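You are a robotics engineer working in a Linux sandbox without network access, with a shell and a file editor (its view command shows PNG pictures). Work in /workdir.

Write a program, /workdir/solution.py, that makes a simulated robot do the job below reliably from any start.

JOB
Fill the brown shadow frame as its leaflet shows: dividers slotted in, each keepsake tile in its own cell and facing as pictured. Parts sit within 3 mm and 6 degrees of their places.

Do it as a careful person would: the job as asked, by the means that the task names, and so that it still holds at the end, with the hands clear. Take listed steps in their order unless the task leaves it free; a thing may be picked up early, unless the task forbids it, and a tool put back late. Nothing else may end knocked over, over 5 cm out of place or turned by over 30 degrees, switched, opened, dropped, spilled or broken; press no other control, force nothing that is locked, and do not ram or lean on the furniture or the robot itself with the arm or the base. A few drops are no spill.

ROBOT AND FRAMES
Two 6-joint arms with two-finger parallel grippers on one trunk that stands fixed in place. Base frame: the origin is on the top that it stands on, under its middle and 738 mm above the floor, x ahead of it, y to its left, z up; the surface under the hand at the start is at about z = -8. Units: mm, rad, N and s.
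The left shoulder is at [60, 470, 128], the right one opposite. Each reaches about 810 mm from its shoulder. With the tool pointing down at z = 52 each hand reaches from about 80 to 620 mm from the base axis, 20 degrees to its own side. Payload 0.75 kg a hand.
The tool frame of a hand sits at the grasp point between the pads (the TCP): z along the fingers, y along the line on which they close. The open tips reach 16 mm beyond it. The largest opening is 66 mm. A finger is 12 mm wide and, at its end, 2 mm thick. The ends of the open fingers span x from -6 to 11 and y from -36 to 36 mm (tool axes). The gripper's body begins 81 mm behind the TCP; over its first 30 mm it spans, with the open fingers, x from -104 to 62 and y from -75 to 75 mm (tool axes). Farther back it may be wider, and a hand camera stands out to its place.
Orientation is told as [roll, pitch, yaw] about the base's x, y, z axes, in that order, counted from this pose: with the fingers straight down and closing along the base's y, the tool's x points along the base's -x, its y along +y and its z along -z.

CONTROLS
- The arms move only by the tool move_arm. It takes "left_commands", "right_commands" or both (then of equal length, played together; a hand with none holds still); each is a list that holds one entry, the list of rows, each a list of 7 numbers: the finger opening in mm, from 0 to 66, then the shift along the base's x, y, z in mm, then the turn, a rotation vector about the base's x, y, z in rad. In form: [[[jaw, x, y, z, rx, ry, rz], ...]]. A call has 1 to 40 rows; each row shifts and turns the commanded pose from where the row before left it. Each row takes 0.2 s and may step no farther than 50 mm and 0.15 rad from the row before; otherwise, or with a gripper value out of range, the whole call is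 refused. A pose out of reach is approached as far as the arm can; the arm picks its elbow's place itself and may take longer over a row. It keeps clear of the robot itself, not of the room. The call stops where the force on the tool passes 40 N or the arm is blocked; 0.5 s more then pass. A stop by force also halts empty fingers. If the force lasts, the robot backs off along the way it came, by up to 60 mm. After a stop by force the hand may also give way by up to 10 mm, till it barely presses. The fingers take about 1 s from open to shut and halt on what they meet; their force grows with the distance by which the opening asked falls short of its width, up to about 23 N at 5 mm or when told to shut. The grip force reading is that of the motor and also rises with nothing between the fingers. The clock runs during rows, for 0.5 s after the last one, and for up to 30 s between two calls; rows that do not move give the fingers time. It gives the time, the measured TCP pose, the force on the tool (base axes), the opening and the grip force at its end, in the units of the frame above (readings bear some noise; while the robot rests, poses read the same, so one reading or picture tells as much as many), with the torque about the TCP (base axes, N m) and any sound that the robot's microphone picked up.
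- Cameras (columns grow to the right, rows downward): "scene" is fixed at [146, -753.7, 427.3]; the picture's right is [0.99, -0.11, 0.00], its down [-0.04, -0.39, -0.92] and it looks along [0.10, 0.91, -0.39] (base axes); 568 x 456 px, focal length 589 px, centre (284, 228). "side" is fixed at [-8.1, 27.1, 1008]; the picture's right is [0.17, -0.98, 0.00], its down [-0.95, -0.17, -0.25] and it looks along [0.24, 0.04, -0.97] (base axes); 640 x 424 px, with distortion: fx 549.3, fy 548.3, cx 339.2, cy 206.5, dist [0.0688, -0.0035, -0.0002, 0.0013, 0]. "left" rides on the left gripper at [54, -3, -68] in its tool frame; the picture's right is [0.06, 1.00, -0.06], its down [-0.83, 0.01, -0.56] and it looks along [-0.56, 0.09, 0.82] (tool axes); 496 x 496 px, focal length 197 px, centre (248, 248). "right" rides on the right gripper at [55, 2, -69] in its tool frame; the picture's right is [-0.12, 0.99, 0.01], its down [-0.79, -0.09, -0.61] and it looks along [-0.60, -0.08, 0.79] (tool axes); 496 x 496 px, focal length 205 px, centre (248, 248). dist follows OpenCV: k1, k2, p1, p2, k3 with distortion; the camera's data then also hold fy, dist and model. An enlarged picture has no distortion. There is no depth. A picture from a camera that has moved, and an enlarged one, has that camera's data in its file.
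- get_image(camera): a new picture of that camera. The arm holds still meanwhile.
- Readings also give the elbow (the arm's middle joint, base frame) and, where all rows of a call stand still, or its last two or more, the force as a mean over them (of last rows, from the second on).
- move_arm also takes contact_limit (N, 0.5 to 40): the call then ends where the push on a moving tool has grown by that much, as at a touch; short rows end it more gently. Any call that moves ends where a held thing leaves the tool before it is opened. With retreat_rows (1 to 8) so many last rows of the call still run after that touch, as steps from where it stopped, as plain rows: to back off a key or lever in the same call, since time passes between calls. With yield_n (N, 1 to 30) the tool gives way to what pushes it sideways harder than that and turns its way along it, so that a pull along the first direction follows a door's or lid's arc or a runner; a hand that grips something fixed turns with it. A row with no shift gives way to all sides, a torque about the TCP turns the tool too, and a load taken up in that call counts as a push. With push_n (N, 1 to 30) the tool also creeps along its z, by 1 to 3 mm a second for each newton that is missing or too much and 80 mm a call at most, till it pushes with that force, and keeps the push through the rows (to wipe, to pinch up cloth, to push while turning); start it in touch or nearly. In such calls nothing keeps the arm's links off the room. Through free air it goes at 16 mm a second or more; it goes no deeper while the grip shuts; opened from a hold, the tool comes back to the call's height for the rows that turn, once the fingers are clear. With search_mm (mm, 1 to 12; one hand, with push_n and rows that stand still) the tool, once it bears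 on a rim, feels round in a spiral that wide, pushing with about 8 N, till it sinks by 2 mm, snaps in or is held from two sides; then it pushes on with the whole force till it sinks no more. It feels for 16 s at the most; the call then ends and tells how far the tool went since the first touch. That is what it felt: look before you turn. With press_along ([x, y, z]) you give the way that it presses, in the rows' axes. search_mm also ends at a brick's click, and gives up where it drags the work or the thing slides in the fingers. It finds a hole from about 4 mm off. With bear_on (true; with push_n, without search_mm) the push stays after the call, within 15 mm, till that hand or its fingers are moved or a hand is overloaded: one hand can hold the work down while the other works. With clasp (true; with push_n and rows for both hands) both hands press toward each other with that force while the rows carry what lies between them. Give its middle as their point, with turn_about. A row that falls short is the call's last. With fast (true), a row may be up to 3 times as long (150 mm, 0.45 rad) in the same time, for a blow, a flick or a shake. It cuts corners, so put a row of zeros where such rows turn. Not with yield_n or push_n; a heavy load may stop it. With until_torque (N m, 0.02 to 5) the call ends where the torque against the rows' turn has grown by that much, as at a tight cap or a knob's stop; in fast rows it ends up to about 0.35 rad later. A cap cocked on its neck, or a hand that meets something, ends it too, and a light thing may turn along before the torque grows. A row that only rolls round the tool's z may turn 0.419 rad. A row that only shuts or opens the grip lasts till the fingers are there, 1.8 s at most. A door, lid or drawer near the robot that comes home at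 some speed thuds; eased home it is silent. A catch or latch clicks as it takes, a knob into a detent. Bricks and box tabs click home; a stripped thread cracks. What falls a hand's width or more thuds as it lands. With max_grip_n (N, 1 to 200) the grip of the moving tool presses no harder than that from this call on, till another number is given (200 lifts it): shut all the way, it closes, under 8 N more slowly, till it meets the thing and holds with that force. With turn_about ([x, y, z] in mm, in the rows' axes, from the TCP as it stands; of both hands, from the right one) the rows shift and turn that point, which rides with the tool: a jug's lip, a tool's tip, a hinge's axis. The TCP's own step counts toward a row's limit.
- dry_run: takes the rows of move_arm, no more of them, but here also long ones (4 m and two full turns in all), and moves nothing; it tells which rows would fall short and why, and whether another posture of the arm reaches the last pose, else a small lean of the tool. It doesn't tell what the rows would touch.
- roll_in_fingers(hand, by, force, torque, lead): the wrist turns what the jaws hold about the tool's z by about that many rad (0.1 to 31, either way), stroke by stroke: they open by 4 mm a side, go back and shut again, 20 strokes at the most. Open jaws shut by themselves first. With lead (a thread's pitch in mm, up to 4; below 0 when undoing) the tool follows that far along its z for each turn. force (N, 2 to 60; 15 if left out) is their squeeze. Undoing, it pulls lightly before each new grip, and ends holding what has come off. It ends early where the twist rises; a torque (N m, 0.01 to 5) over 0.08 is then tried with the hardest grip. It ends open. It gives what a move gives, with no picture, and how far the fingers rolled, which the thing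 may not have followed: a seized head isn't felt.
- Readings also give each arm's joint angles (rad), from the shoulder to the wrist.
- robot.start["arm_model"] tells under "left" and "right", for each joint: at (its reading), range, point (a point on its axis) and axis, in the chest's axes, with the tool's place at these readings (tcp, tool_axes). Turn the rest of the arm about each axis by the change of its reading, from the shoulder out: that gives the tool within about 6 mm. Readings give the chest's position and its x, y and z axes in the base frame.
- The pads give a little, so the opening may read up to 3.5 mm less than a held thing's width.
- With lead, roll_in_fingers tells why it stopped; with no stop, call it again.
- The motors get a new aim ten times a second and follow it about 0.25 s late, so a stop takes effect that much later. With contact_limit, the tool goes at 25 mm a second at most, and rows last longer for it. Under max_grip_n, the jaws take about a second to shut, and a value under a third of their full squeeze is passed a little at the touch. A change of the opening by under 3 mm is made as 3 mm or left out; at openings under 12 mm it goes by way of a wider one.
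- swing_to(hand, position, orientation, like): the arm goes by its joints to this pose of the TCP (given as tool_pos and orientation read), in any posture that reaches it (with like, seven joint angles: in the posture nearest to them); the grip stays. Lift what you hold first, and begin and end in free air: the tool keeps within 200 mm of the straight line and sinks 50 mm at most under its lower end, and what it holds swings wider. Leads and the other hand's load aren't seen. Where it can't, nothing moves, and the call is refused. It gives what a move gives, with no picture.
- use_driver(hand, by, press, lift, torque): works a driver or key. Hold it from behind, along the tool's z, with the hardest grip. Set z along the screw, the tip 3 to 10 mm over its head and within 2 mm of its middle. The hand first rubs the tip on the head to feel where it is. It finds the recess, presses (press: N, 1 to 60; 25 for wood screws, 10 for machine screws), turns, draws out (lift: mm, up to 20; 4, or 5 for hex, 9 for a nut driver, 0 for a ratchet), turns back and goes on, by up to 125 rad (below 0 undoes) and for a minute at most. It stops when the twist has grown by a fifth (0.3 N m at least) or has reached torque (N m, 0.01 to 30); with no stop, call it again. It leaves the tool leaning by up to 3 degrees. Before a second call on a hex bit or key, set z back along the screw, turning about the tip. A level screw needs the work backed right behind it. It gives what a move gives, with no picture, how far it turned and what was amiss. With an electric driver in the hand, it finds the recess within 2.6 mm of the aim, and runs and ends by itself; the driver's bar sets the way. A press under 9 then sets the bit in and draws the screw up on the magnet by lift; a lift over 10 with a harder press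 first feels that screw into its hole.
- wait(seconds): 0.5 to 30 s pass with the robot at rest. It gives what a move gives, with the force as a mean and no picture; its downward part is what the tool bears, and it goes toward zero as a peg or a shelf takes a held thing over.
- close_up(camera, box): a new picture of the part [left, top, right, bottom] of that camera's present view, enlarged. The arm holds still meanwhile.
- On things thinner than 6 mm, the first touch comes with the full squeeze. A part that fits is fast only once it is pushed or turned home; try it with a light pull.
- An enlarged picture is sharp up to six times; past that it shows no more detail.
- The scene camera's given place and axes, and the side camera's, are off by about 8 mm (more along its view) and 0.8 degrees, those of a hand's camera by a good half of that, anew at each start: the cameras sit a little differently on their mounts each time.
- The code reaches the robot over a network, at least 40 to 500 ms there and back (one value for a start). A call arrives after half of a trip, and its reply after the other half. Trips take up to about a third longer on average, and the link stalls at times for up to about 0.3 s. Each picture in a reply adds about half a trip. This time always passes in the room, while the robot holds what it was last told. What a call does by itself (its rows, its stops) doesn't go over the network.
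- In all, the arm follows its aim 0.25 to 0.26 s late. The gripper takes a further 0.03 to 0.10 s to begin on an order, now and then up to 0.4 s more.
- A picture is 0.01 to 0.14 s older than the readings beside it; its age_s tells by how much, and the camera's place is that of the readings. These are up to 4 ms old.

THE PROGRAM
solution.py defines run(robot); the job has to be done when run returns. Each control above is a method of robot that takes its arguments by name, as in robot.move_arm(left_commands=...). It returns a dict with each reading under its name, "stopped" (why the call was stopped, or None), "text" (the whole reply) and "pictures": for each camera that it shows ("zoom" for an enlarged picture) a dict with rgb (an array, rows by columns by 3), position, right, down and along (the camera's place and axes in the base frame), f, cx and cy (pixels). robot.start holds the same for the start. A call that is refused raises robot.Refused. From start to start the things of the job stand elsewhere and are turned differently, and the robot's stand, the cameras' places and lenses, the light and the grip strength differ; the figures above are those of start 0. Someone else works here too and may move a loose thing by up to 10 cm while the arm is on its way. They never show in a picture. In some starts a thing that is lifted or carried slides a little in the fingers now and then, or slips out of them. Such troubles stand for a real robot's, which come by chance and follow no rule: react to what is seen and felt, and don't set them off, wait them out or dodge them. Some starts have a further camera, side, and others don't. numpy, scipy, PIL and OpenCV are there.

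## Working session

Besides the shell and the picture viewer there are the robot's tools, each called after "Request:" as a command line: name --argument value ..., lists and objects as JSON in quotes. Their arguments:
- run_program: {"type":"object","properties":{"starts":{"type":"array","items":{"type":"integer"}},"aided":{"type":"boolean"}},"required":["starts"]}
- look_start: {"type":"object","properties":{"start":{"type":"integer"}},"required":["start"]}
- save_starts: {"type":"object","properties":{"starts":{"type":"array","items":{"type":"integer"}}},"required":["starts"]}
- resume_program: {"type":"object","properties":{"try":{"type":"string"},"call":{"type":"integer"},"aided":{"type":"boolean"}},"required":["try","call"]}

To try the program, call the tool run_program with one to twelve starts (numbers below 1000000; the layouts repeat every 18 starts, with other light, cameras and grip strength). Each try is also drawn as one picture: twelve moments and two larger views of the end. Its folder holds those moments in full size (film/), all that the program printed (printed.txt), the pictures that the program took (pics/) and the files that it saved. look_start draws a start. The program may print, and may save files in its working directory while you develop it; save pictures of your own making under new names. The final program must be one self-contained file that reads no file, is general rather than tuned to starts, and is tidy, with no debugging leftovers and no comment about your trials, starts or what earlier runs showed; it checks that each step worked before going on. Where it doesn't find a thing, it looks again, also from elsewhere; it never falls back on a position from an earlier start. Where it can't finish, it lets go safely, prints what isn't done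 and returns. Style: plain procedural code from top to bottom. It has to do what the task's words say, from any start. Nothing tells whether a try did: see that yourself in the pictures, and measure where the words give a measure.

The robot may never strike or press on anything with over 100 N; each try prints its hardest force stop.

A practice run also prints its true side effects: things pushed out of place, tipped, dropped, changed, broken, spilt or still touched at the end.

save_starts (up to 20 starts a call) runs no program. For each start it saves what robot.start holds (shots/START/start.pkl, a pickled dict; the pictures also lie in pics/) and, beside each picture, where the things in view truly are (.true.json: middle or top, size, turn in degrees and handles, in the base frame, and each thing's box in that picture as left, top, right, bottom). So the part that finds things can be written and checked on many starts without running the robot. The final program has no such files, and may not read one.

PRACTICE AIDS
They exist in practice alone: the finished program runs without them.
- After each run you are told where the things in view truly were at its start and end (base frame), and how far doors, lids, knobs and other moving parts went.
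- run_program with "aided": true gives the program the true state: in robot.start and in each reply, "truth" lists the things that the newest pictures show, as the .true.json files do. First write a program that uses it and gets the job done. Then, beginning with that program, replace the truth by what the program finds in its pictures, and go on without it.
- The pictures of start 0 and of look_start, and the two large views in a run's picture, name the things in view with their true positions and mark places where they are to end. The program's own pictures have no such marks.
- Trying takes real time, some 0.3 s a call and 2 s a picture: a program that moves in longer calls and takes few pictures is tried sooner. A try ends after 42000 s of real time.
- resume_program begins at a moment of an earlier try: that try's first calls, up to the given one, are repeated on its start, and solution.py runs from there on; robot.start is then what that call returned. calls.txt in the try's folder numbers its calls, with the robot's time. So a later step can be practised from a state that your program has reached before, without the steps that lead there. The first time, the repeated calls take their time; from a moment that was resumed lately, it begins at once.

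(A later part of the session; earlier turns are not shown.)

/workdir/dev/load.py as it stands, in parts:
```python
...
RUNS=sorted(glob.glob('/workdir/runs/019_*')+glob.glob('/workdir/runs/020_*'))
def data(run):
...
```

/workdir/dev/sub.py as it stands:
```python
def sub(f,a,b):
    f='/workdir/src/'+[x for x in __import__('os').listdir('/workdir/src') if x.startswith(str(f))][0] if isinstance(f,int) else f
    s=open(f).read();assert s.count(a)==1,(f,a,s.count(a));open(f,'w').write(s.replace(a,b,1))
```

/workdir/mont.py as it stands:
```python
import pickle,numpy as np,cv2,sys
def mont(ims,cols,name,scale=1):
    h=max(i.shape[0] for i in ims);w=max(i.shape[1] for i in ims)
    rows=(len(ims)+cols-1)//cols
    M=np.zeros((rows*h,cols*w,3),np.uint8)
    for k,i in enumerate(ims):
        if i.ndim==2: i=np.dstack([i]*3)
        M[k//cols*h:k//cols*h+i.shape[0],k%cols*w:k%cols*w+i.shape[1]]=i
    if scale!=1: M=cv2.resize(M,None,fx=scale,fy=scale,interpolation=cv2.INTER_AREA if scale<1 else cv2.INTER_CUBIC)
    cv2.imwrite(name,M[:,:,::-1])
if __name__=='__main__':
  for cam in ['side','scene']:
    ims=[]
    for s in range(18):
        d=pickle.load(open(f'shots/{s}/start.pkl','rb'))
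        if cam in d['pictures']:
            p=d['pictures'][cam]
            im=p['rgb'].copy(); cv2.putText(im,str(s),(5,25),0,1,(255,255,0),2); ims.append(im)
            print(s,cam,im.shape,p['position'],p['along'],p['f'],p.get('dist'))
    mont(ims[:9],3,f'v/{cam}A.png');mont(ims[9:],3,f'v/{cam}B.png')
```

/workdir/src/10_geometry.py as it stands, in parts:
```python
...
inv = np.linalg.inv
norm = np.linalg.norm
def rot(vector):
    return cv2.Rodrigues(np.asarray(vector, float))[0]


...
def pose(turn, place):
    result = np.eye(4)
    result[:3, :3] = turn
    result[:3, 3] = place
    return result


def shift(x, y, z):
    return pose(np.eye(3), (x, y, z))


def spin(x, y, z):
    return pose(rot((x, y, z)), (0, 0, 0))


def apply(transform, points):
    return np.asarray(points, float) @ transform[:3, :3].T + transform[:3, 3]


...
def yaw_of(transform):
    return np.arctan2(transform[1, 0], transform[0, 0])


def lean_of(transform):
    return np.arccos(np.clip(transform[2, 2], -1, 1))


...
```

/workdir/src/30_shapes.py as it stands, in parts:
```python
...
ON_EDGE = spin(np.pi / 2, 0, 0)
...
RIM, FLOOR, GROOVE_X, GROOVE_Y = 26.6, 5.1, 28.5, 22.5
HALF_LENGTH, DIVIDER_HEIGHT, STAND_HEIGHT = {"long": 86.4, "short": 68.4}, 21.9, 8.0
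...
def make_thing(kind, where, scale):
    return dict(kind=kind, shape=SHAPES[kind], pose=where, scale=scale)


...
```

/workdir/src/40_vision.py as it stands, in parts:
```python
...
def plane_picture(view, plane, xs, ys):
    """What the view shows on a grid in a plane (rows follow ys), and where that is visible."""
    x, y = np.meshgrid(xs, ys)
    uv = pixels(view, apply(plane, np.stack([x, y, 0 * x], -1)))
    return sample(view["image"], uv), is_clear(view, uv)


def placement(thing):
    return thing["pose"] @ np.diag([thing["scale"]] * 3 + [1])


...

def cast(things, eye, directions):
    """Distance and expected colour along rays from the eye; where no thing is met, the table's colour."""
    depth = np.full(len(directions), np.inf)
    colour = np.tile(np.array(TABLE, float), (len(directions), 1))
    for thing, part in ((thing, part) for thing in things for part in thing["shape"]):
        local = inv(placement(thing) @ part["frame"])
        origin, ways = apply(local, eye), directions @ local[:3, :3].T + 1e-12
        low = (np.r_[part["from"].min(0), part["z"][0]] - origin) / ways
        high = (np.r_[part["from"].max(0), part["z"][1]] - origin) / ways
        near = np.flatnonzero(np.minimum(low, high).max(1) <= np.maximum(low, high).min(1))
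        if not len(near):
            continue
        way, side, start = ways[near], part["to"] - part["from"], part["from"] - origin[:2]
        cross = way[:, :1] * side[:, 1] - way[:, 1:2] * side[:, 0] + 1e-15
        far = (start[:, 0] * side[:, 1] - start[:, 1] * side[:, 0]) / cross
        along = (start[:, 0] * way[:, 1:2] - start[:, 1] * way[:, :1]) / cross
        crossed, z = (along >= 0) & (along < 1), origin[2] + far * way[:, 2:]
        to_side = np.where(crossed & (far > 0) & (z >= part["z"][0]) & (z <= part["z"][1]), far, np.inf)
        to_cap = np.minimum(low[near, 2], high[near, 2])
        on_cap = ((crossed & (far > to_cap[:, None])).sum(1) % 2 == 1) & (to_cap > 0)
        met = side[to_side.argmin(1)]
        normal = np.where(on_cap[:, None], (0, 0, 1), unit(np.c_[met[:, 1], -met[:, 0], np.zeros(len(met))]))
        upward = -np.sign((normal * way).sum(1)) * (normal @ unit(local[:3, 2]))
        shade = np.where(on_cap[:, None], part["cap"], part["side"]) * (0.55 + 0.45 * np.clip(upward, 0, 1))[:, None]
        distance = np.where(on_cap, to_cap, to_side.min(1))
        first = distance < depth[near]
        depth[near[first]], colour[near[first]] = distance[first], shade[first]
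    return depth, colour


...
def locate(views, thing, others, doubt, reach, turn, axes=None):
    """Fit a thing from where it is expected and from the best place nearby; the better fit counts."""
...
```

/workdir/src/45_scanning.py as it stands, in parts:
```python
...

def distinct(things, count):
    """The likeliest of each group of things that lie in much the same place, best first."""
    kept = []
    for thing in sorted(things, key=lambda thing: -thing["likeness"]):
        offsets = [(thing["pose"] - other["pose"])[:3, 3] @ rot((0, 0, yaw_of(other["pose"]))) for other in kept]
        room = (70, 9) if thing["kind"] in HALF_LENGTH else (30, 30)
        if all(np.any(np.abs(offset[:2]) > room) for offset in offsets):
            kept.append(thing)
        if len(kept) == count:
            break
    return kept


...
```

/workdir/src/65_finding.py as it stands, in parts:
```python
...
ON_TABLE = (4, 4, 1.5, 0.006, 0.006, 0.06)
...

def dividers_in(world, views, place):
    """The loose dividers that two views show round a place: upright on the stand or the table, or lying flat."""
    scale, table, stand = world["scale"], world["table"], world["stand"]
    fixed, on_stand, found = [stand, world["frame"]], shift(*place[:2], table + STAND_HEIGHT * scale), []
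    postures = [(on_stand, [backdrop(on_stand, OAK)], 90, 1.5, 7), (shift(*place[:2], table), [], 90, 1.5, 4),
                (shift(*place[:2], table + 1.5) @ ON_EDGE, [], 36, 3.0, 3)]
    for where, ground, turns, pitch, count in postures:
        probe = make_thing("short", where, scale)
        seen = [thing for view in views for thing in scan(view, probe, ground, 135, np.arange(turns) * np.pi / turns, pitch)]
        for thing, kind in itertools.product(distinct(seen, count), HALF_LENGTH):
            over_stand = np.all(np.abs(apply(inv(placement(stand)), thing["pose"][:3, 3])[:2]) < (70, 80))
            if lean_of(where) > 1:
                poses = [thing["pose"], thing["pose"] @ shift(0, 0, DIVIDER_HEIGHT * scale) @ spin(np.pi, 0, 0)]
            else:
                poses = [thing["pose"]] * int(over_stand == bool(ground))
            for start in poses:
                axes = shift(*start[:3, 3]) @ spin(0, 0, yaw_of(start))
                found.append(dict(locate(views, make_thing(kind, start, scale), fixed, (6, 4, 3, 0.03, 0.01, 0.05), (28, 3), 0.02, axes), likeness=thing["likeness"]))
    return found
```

View /workdir/v/m.png

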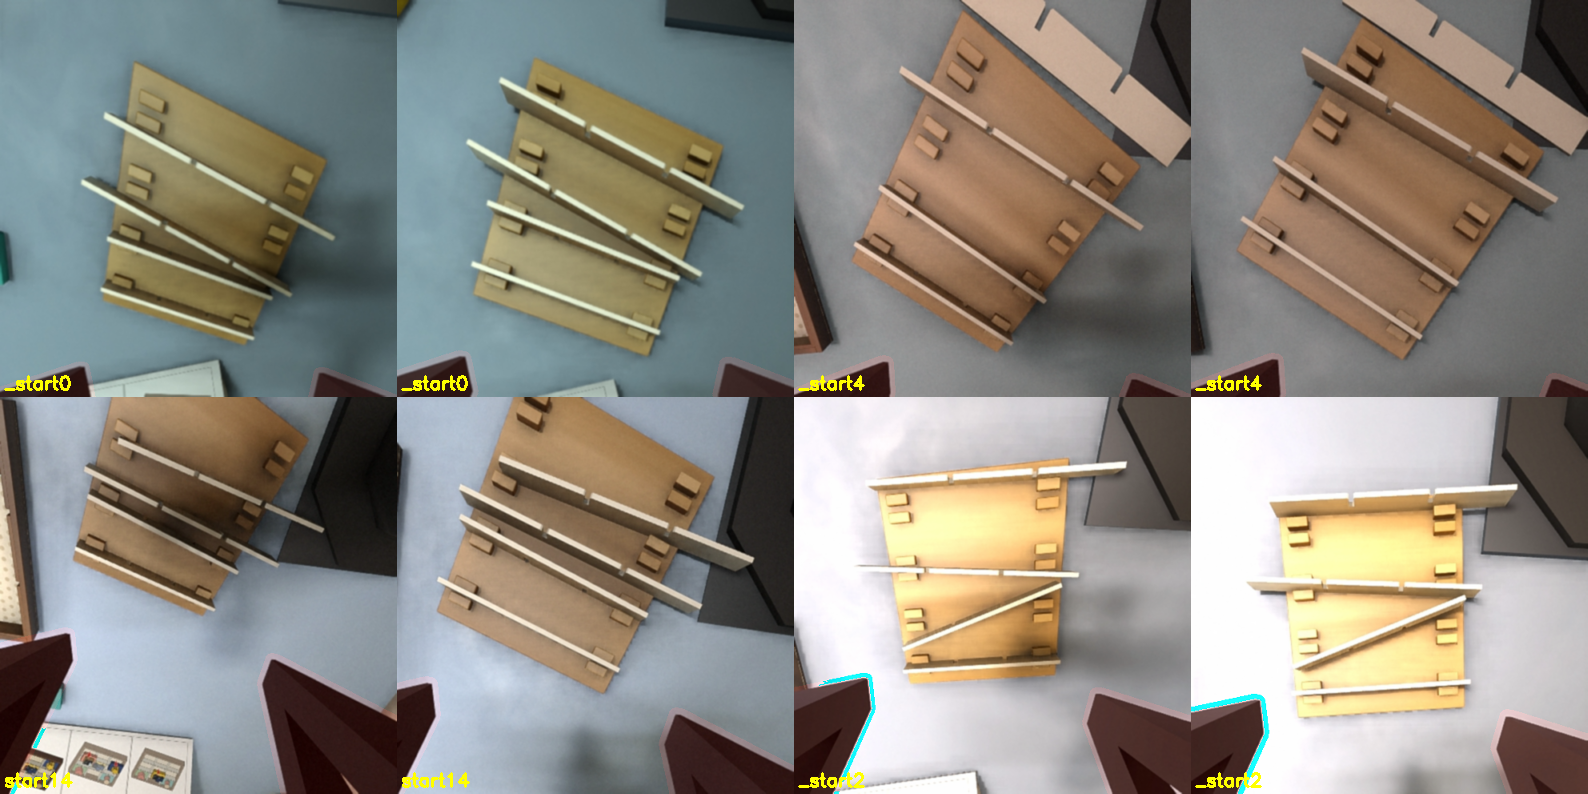

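```bash
cd /workdir && python3 - <<'E'
f='src/65_finding.py';s=open(f).read();s=s[:s.index('def dividers_in')]
s+='''def dividers_in(world, views, place, postures):
    """The loose dividers that two views show round a place. A posture is a height to rest on, and whether flat or not."""
    scale, frame, stand, found = world["scale"], world["frame"], world["stand"], []
    seen = [divider for rest, flat in postures
            for divider in distinct(stripes(views, np.r_[place[:2], world["table"] + rest * scale], flat, scale), 6)]
    for divider in sorted(seen, key=lambda divider: -divider["likeness"]):
        starts = [divider["pose"]] + [divider["pose"] @ shift(0, 0, DIVIDER_HEIGHT * scale) @ spin(np.pi, 0, 0)] * is_flat(divider)
        beyond = np.max(np.abs(apply(inv(placement(stand)), middle_of(divider))[:2]) - (70, 80))
        lifted = divider["pose"][2, 3] > world["table"] + 4
        in_frame = np.all(np.abs(apply(inv(placement(frame)), middle_of(divider))[:2]) < (95, 77))
        if any(same_place(divider, other) for other in found) or not is_flat(divider) and (in_frame or lifted != (beyond < 1)):
            continue
        axes = shift(*middle_of(divider)) @ spin(0, 0, yaw_of(divider["pose"]))
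        doubt = (4, 4, 3, 0.04, 0.04 if is_flat(divider) else 0.01, 0.05)
        best = max((locate(views, dict(divider, pose=start), [stand, frame] + found, doubt, (8, 2), 0.01, axes) for start in starts),
                   key=lambda fitted: fitted["score"])
        log("  divider", best["kind"], is_flat(best), round(best["likeness"]), round(best["score"], 2), best["count"], middle_of(best))  # DEV
        if best["score"] > 0.5 and best["count"] > 150:
            found.append(best)
    return found
'''
open(f,'w').write(s)
exec(open('dev/sub.py').read())
sub(45,'''def distinct(things, count):''','''def stripes(views, place, flat, scale):
    """Dividers that rest at the height of a place, wherever the views show a pale stripe with their length and notches."""
    xs, ys, found = np.arange(-220, 221, 2), np.arange(-140, 141), []
    top, inner = (3 * scale, int(9.5 * scale)) if flat else (DIVIDER_HEIGHT * scale, 0)
    posture = shift(0, DIVIDER_HEIGHT * scale / 2, top / 2) @ ON_EDGE if flat else np.eye(4)
    along = np.abs(np.arange(-100, 101, 2)) / scale
    patterns = {"long": (along < HALF_LENGTH["long"]) - 6.0 * (np.abs(along - GROOVE_X) < 2),
                "short": (along < HALF_LENGTH["short"]) - 6.0 * flat * (np.abs(along - GROOVE_Y) < 2)}
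    for turn in np.arange(0, np.pi, 0.016):
        plane, paleness = shift(*place) @ spin(0, 0, turn), -0.4
        for view in views:
            picture, clear = plane_picture(view, plane @ shift(0, 0, top), xs, ys)
            light = np.moveaxis(np.log(picture + 25), -1, 0).copy()
            steps = [(np.roll(light, side * inner, 1) - np.roll(light, side * (inner + 3 + flat), 1)).max(0) for side in (-1, 1)]
            paleness += np.clip(np.minimum(*steps) / 0.12, 0, 1) * clear / len(views)
        for kind, pattern in patterns.items():
            likeness = cv2.filter2D(paleness, -1, pattern[None], borderType=cv2.BORDER_CONSTANT)
            for row, column in np.argwhere((likeness > 25) & (likeness == cv2.dilate(likeness, np.ones((9, 61))))):
                where = plane @ shift(xs[column], ys[row], 0) @ posture
                found.append(dict(make_thing(kind, where, scale), likeness=likeness[row, column]))
    return found


def same_place(thing, other):
    offset = (middle_of(thing) - middle_of(other)) @ rot((0, 0, yaw_of(other["pose"])))
    return np.all(np.abs(offset[:2]) < ((100, 8) if thing["kind"] in HALF_LENGTH else 30))


def distinct(things, count):''')
sub(45,'''        offsets = [(thing["pose"] - other["pose"])[:3, 3] @ rot((0, 0, yaw_of(other["pose"]))) for other in kept]
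        room = (70, 9) if thing["kind"] in HALF_LENGTH else (30, 30)
        if all(np.any(np.abs(offset[:2]) > room) for offset in offsets):
''','''        if not any(same_place(thing, other) for other in kept):
''')
sub(40,'''def cast(things''','''def middle_of(thing):
    return apply(placement(thing), (0, 0, DIVIDER_HEIGHT / 2))


def is_flat(thing):
    return bool(lean_of(thing["pose"]) > 0.9)


def cast(things''')
E
cat > dev/b7.py <<'E'
exec(open('/workdir/dev/load.py').read())
def log(*a): print(a[1][0]+'F'*a[2],*a[3:6],end=' | ')
for run in RUNS[int(sys.argv[1])::2]:
    arms,fr,V,T,lv=data(run);z=fr['pose'][2,3];t0=time.time();vs=V['stand']
    t=T.get('stand',[dict(centre=[130,250,0],yaw=-108)])[0]
    st=locate(vs,make_thing('stand',pose(rot((0,0,np.radians(t['yaw']))),t['centre'][:2]+[z]),fr['scale']),[],ON_TABLE,15,.15)
    w=dict(scale=fr['scale'],table=z,stand=st,frame=fr)
    F=dividers_in(w,vs,st['pose'][:3,3],[(8,False),(0,False),(0,True)]);print('\n',run[-8:],round(st['score'],2),round(time.time()-t0),end=' ')
    off=st['pose'][:3,3]-(t['centre'][:2]+[z])
    for f in F:
        c=middle_of(f)-off
        D=T['long']+T['short'];i=np.argmin([norm(c[:2]-d['centre'][:2]) for d in D])
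        print(f"{f['kind'][0]}{i}",((c-D[i]['centre'])@rot((0,0,np.radians(D[i]['yaw'])))).round().astype(int),'F'*int(lean_of(f['pose'])>1),end='; ')
    print()
E
export OMP_NUM_THREADS=1; python3 dev/b7.py 0 > v/o0.txt 2>&1 & python3 dev/b7.py 1 > v/o1.txt 2>&1; wait; cat v/o0.txt v/o1.txt
```

```text
l 44 0.67 792 | l 44 0.66 776 | s 41 0.69 570 | s 41 0.75 390 | 
 9_start0 0.7 8 l1 [0 0 1] ; l0 [ 0 -1  0] ; s3 [0 1 1] ; s2 [0 0 1] ; 
l 44 0.83 610 | s 38 0.79 554 | s 38 0.93 373 | lF 27 0.97 580 | 
 9_start6 0.85 7 l1 [ 0  0 -1] ; s2 [1 0 0] ; s3 [ 1  0 -2] ; l0 [ 0  0 -1] F; 
l 52 0.68 726 | l 50 0.75 726 | s 44 0.78 500 | s 44 0.77 518 | 
 _start14 0.8 7 l0 [1 0 1] ; l1 [1 0 1] ; s3 [0 0 1] ; s2 [0 0 1] ; 
l 44 0.61 768 | l 44 0.71 508 | s 41 0.74 370 | s 41 0.76 556 | 
 0_start2 0.79 8 l0 [0 1 0] ; l1 [-1  1  0] ; s3 [ 1 -1  0] ; s2 [0 1 0] ; 
l 50 0.76 739 | l 47 0.84 495 | s 41 0.94 340 | s 41 0.7 568 | 
 0_start8 0.8 8 l1 [-1 -1  2] ; l0 [-1  0  3] ; s3 [0 0 1] ; s2 [1 0 2] ; 
l 55 0.68 776 | s 44 0.76 378 | s 44 0.76 386 | lF 33 0.92 645 | 
 9_start4 0.77 8 l1 [0 0 0] ; s3 [-1 -1  1] ; s2 [0 0 1] ; l0 [-1  0  0] F; 
l 52 0.78 702 | l 51 0.85 487 | s 44 0.9 415 | s 44 0.88 318 | 
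 _start11 0.89 7 l1 [-1  0  1] ; l0 [-1  0  0] ; s2 [-1  0  1] ; s3 [-1  1  0] ; 
l 42 0.75 775 | l 40 0.75 540 | s 38 0.7 398 | s 38 0.67 587 | 
 _start16 0.77 7 l1 [-1  0  2] ; l0 [-1  1  2] ; s3 [-3  1  4] ; s2 [1 0 2] ; 
l 56 0.89 622 | l 48 0.76 694 | s 43 0.89 443 | s 42 0.91 323 | lF 35 0.49 104 | 
 0_start7 0.82 8 l1 [ 0 -1  0] ; l0 [0 0 1] ; s2 [0 0 0] ; s3 [0 0 0] ; 
```

```bash
cd /workdir && ls src && cat src/65_finding.py | sed -n '1,12p' && sed -n '/^def dividers_in/,$p' src/65_finding.py | wc -l
```

```text
10_geometry.py
20_arm.py
30_shapes.py
40_vision.py
45_scanning.py
50_calib.py
60_moves.py
65_finding.py
70_grips.py
# ---------------------------------------------------------------- finding the things

ON_TABLE = (4, 4, 1.5, 0.006, 0.006, 0.06)
CELL = np.array([57.1, 45.1])
TABLE_PLACES = grid(np.linspace(50, 490, 4), np.linspace(-370, 370, 6))
TWELVE_TURNS = np.arange(12) * np.pi / 12


def tile_top(kind):
    """A grid of points on a tile as seen from straight above, and their colours."""
    eye = np.array([0, 0, 1e5])
    ways = unit(grid(np.arange(-24, 24.1, 0.5), np.arange(-18, 18.1, 0.5), (0,)) - eye)
20
```

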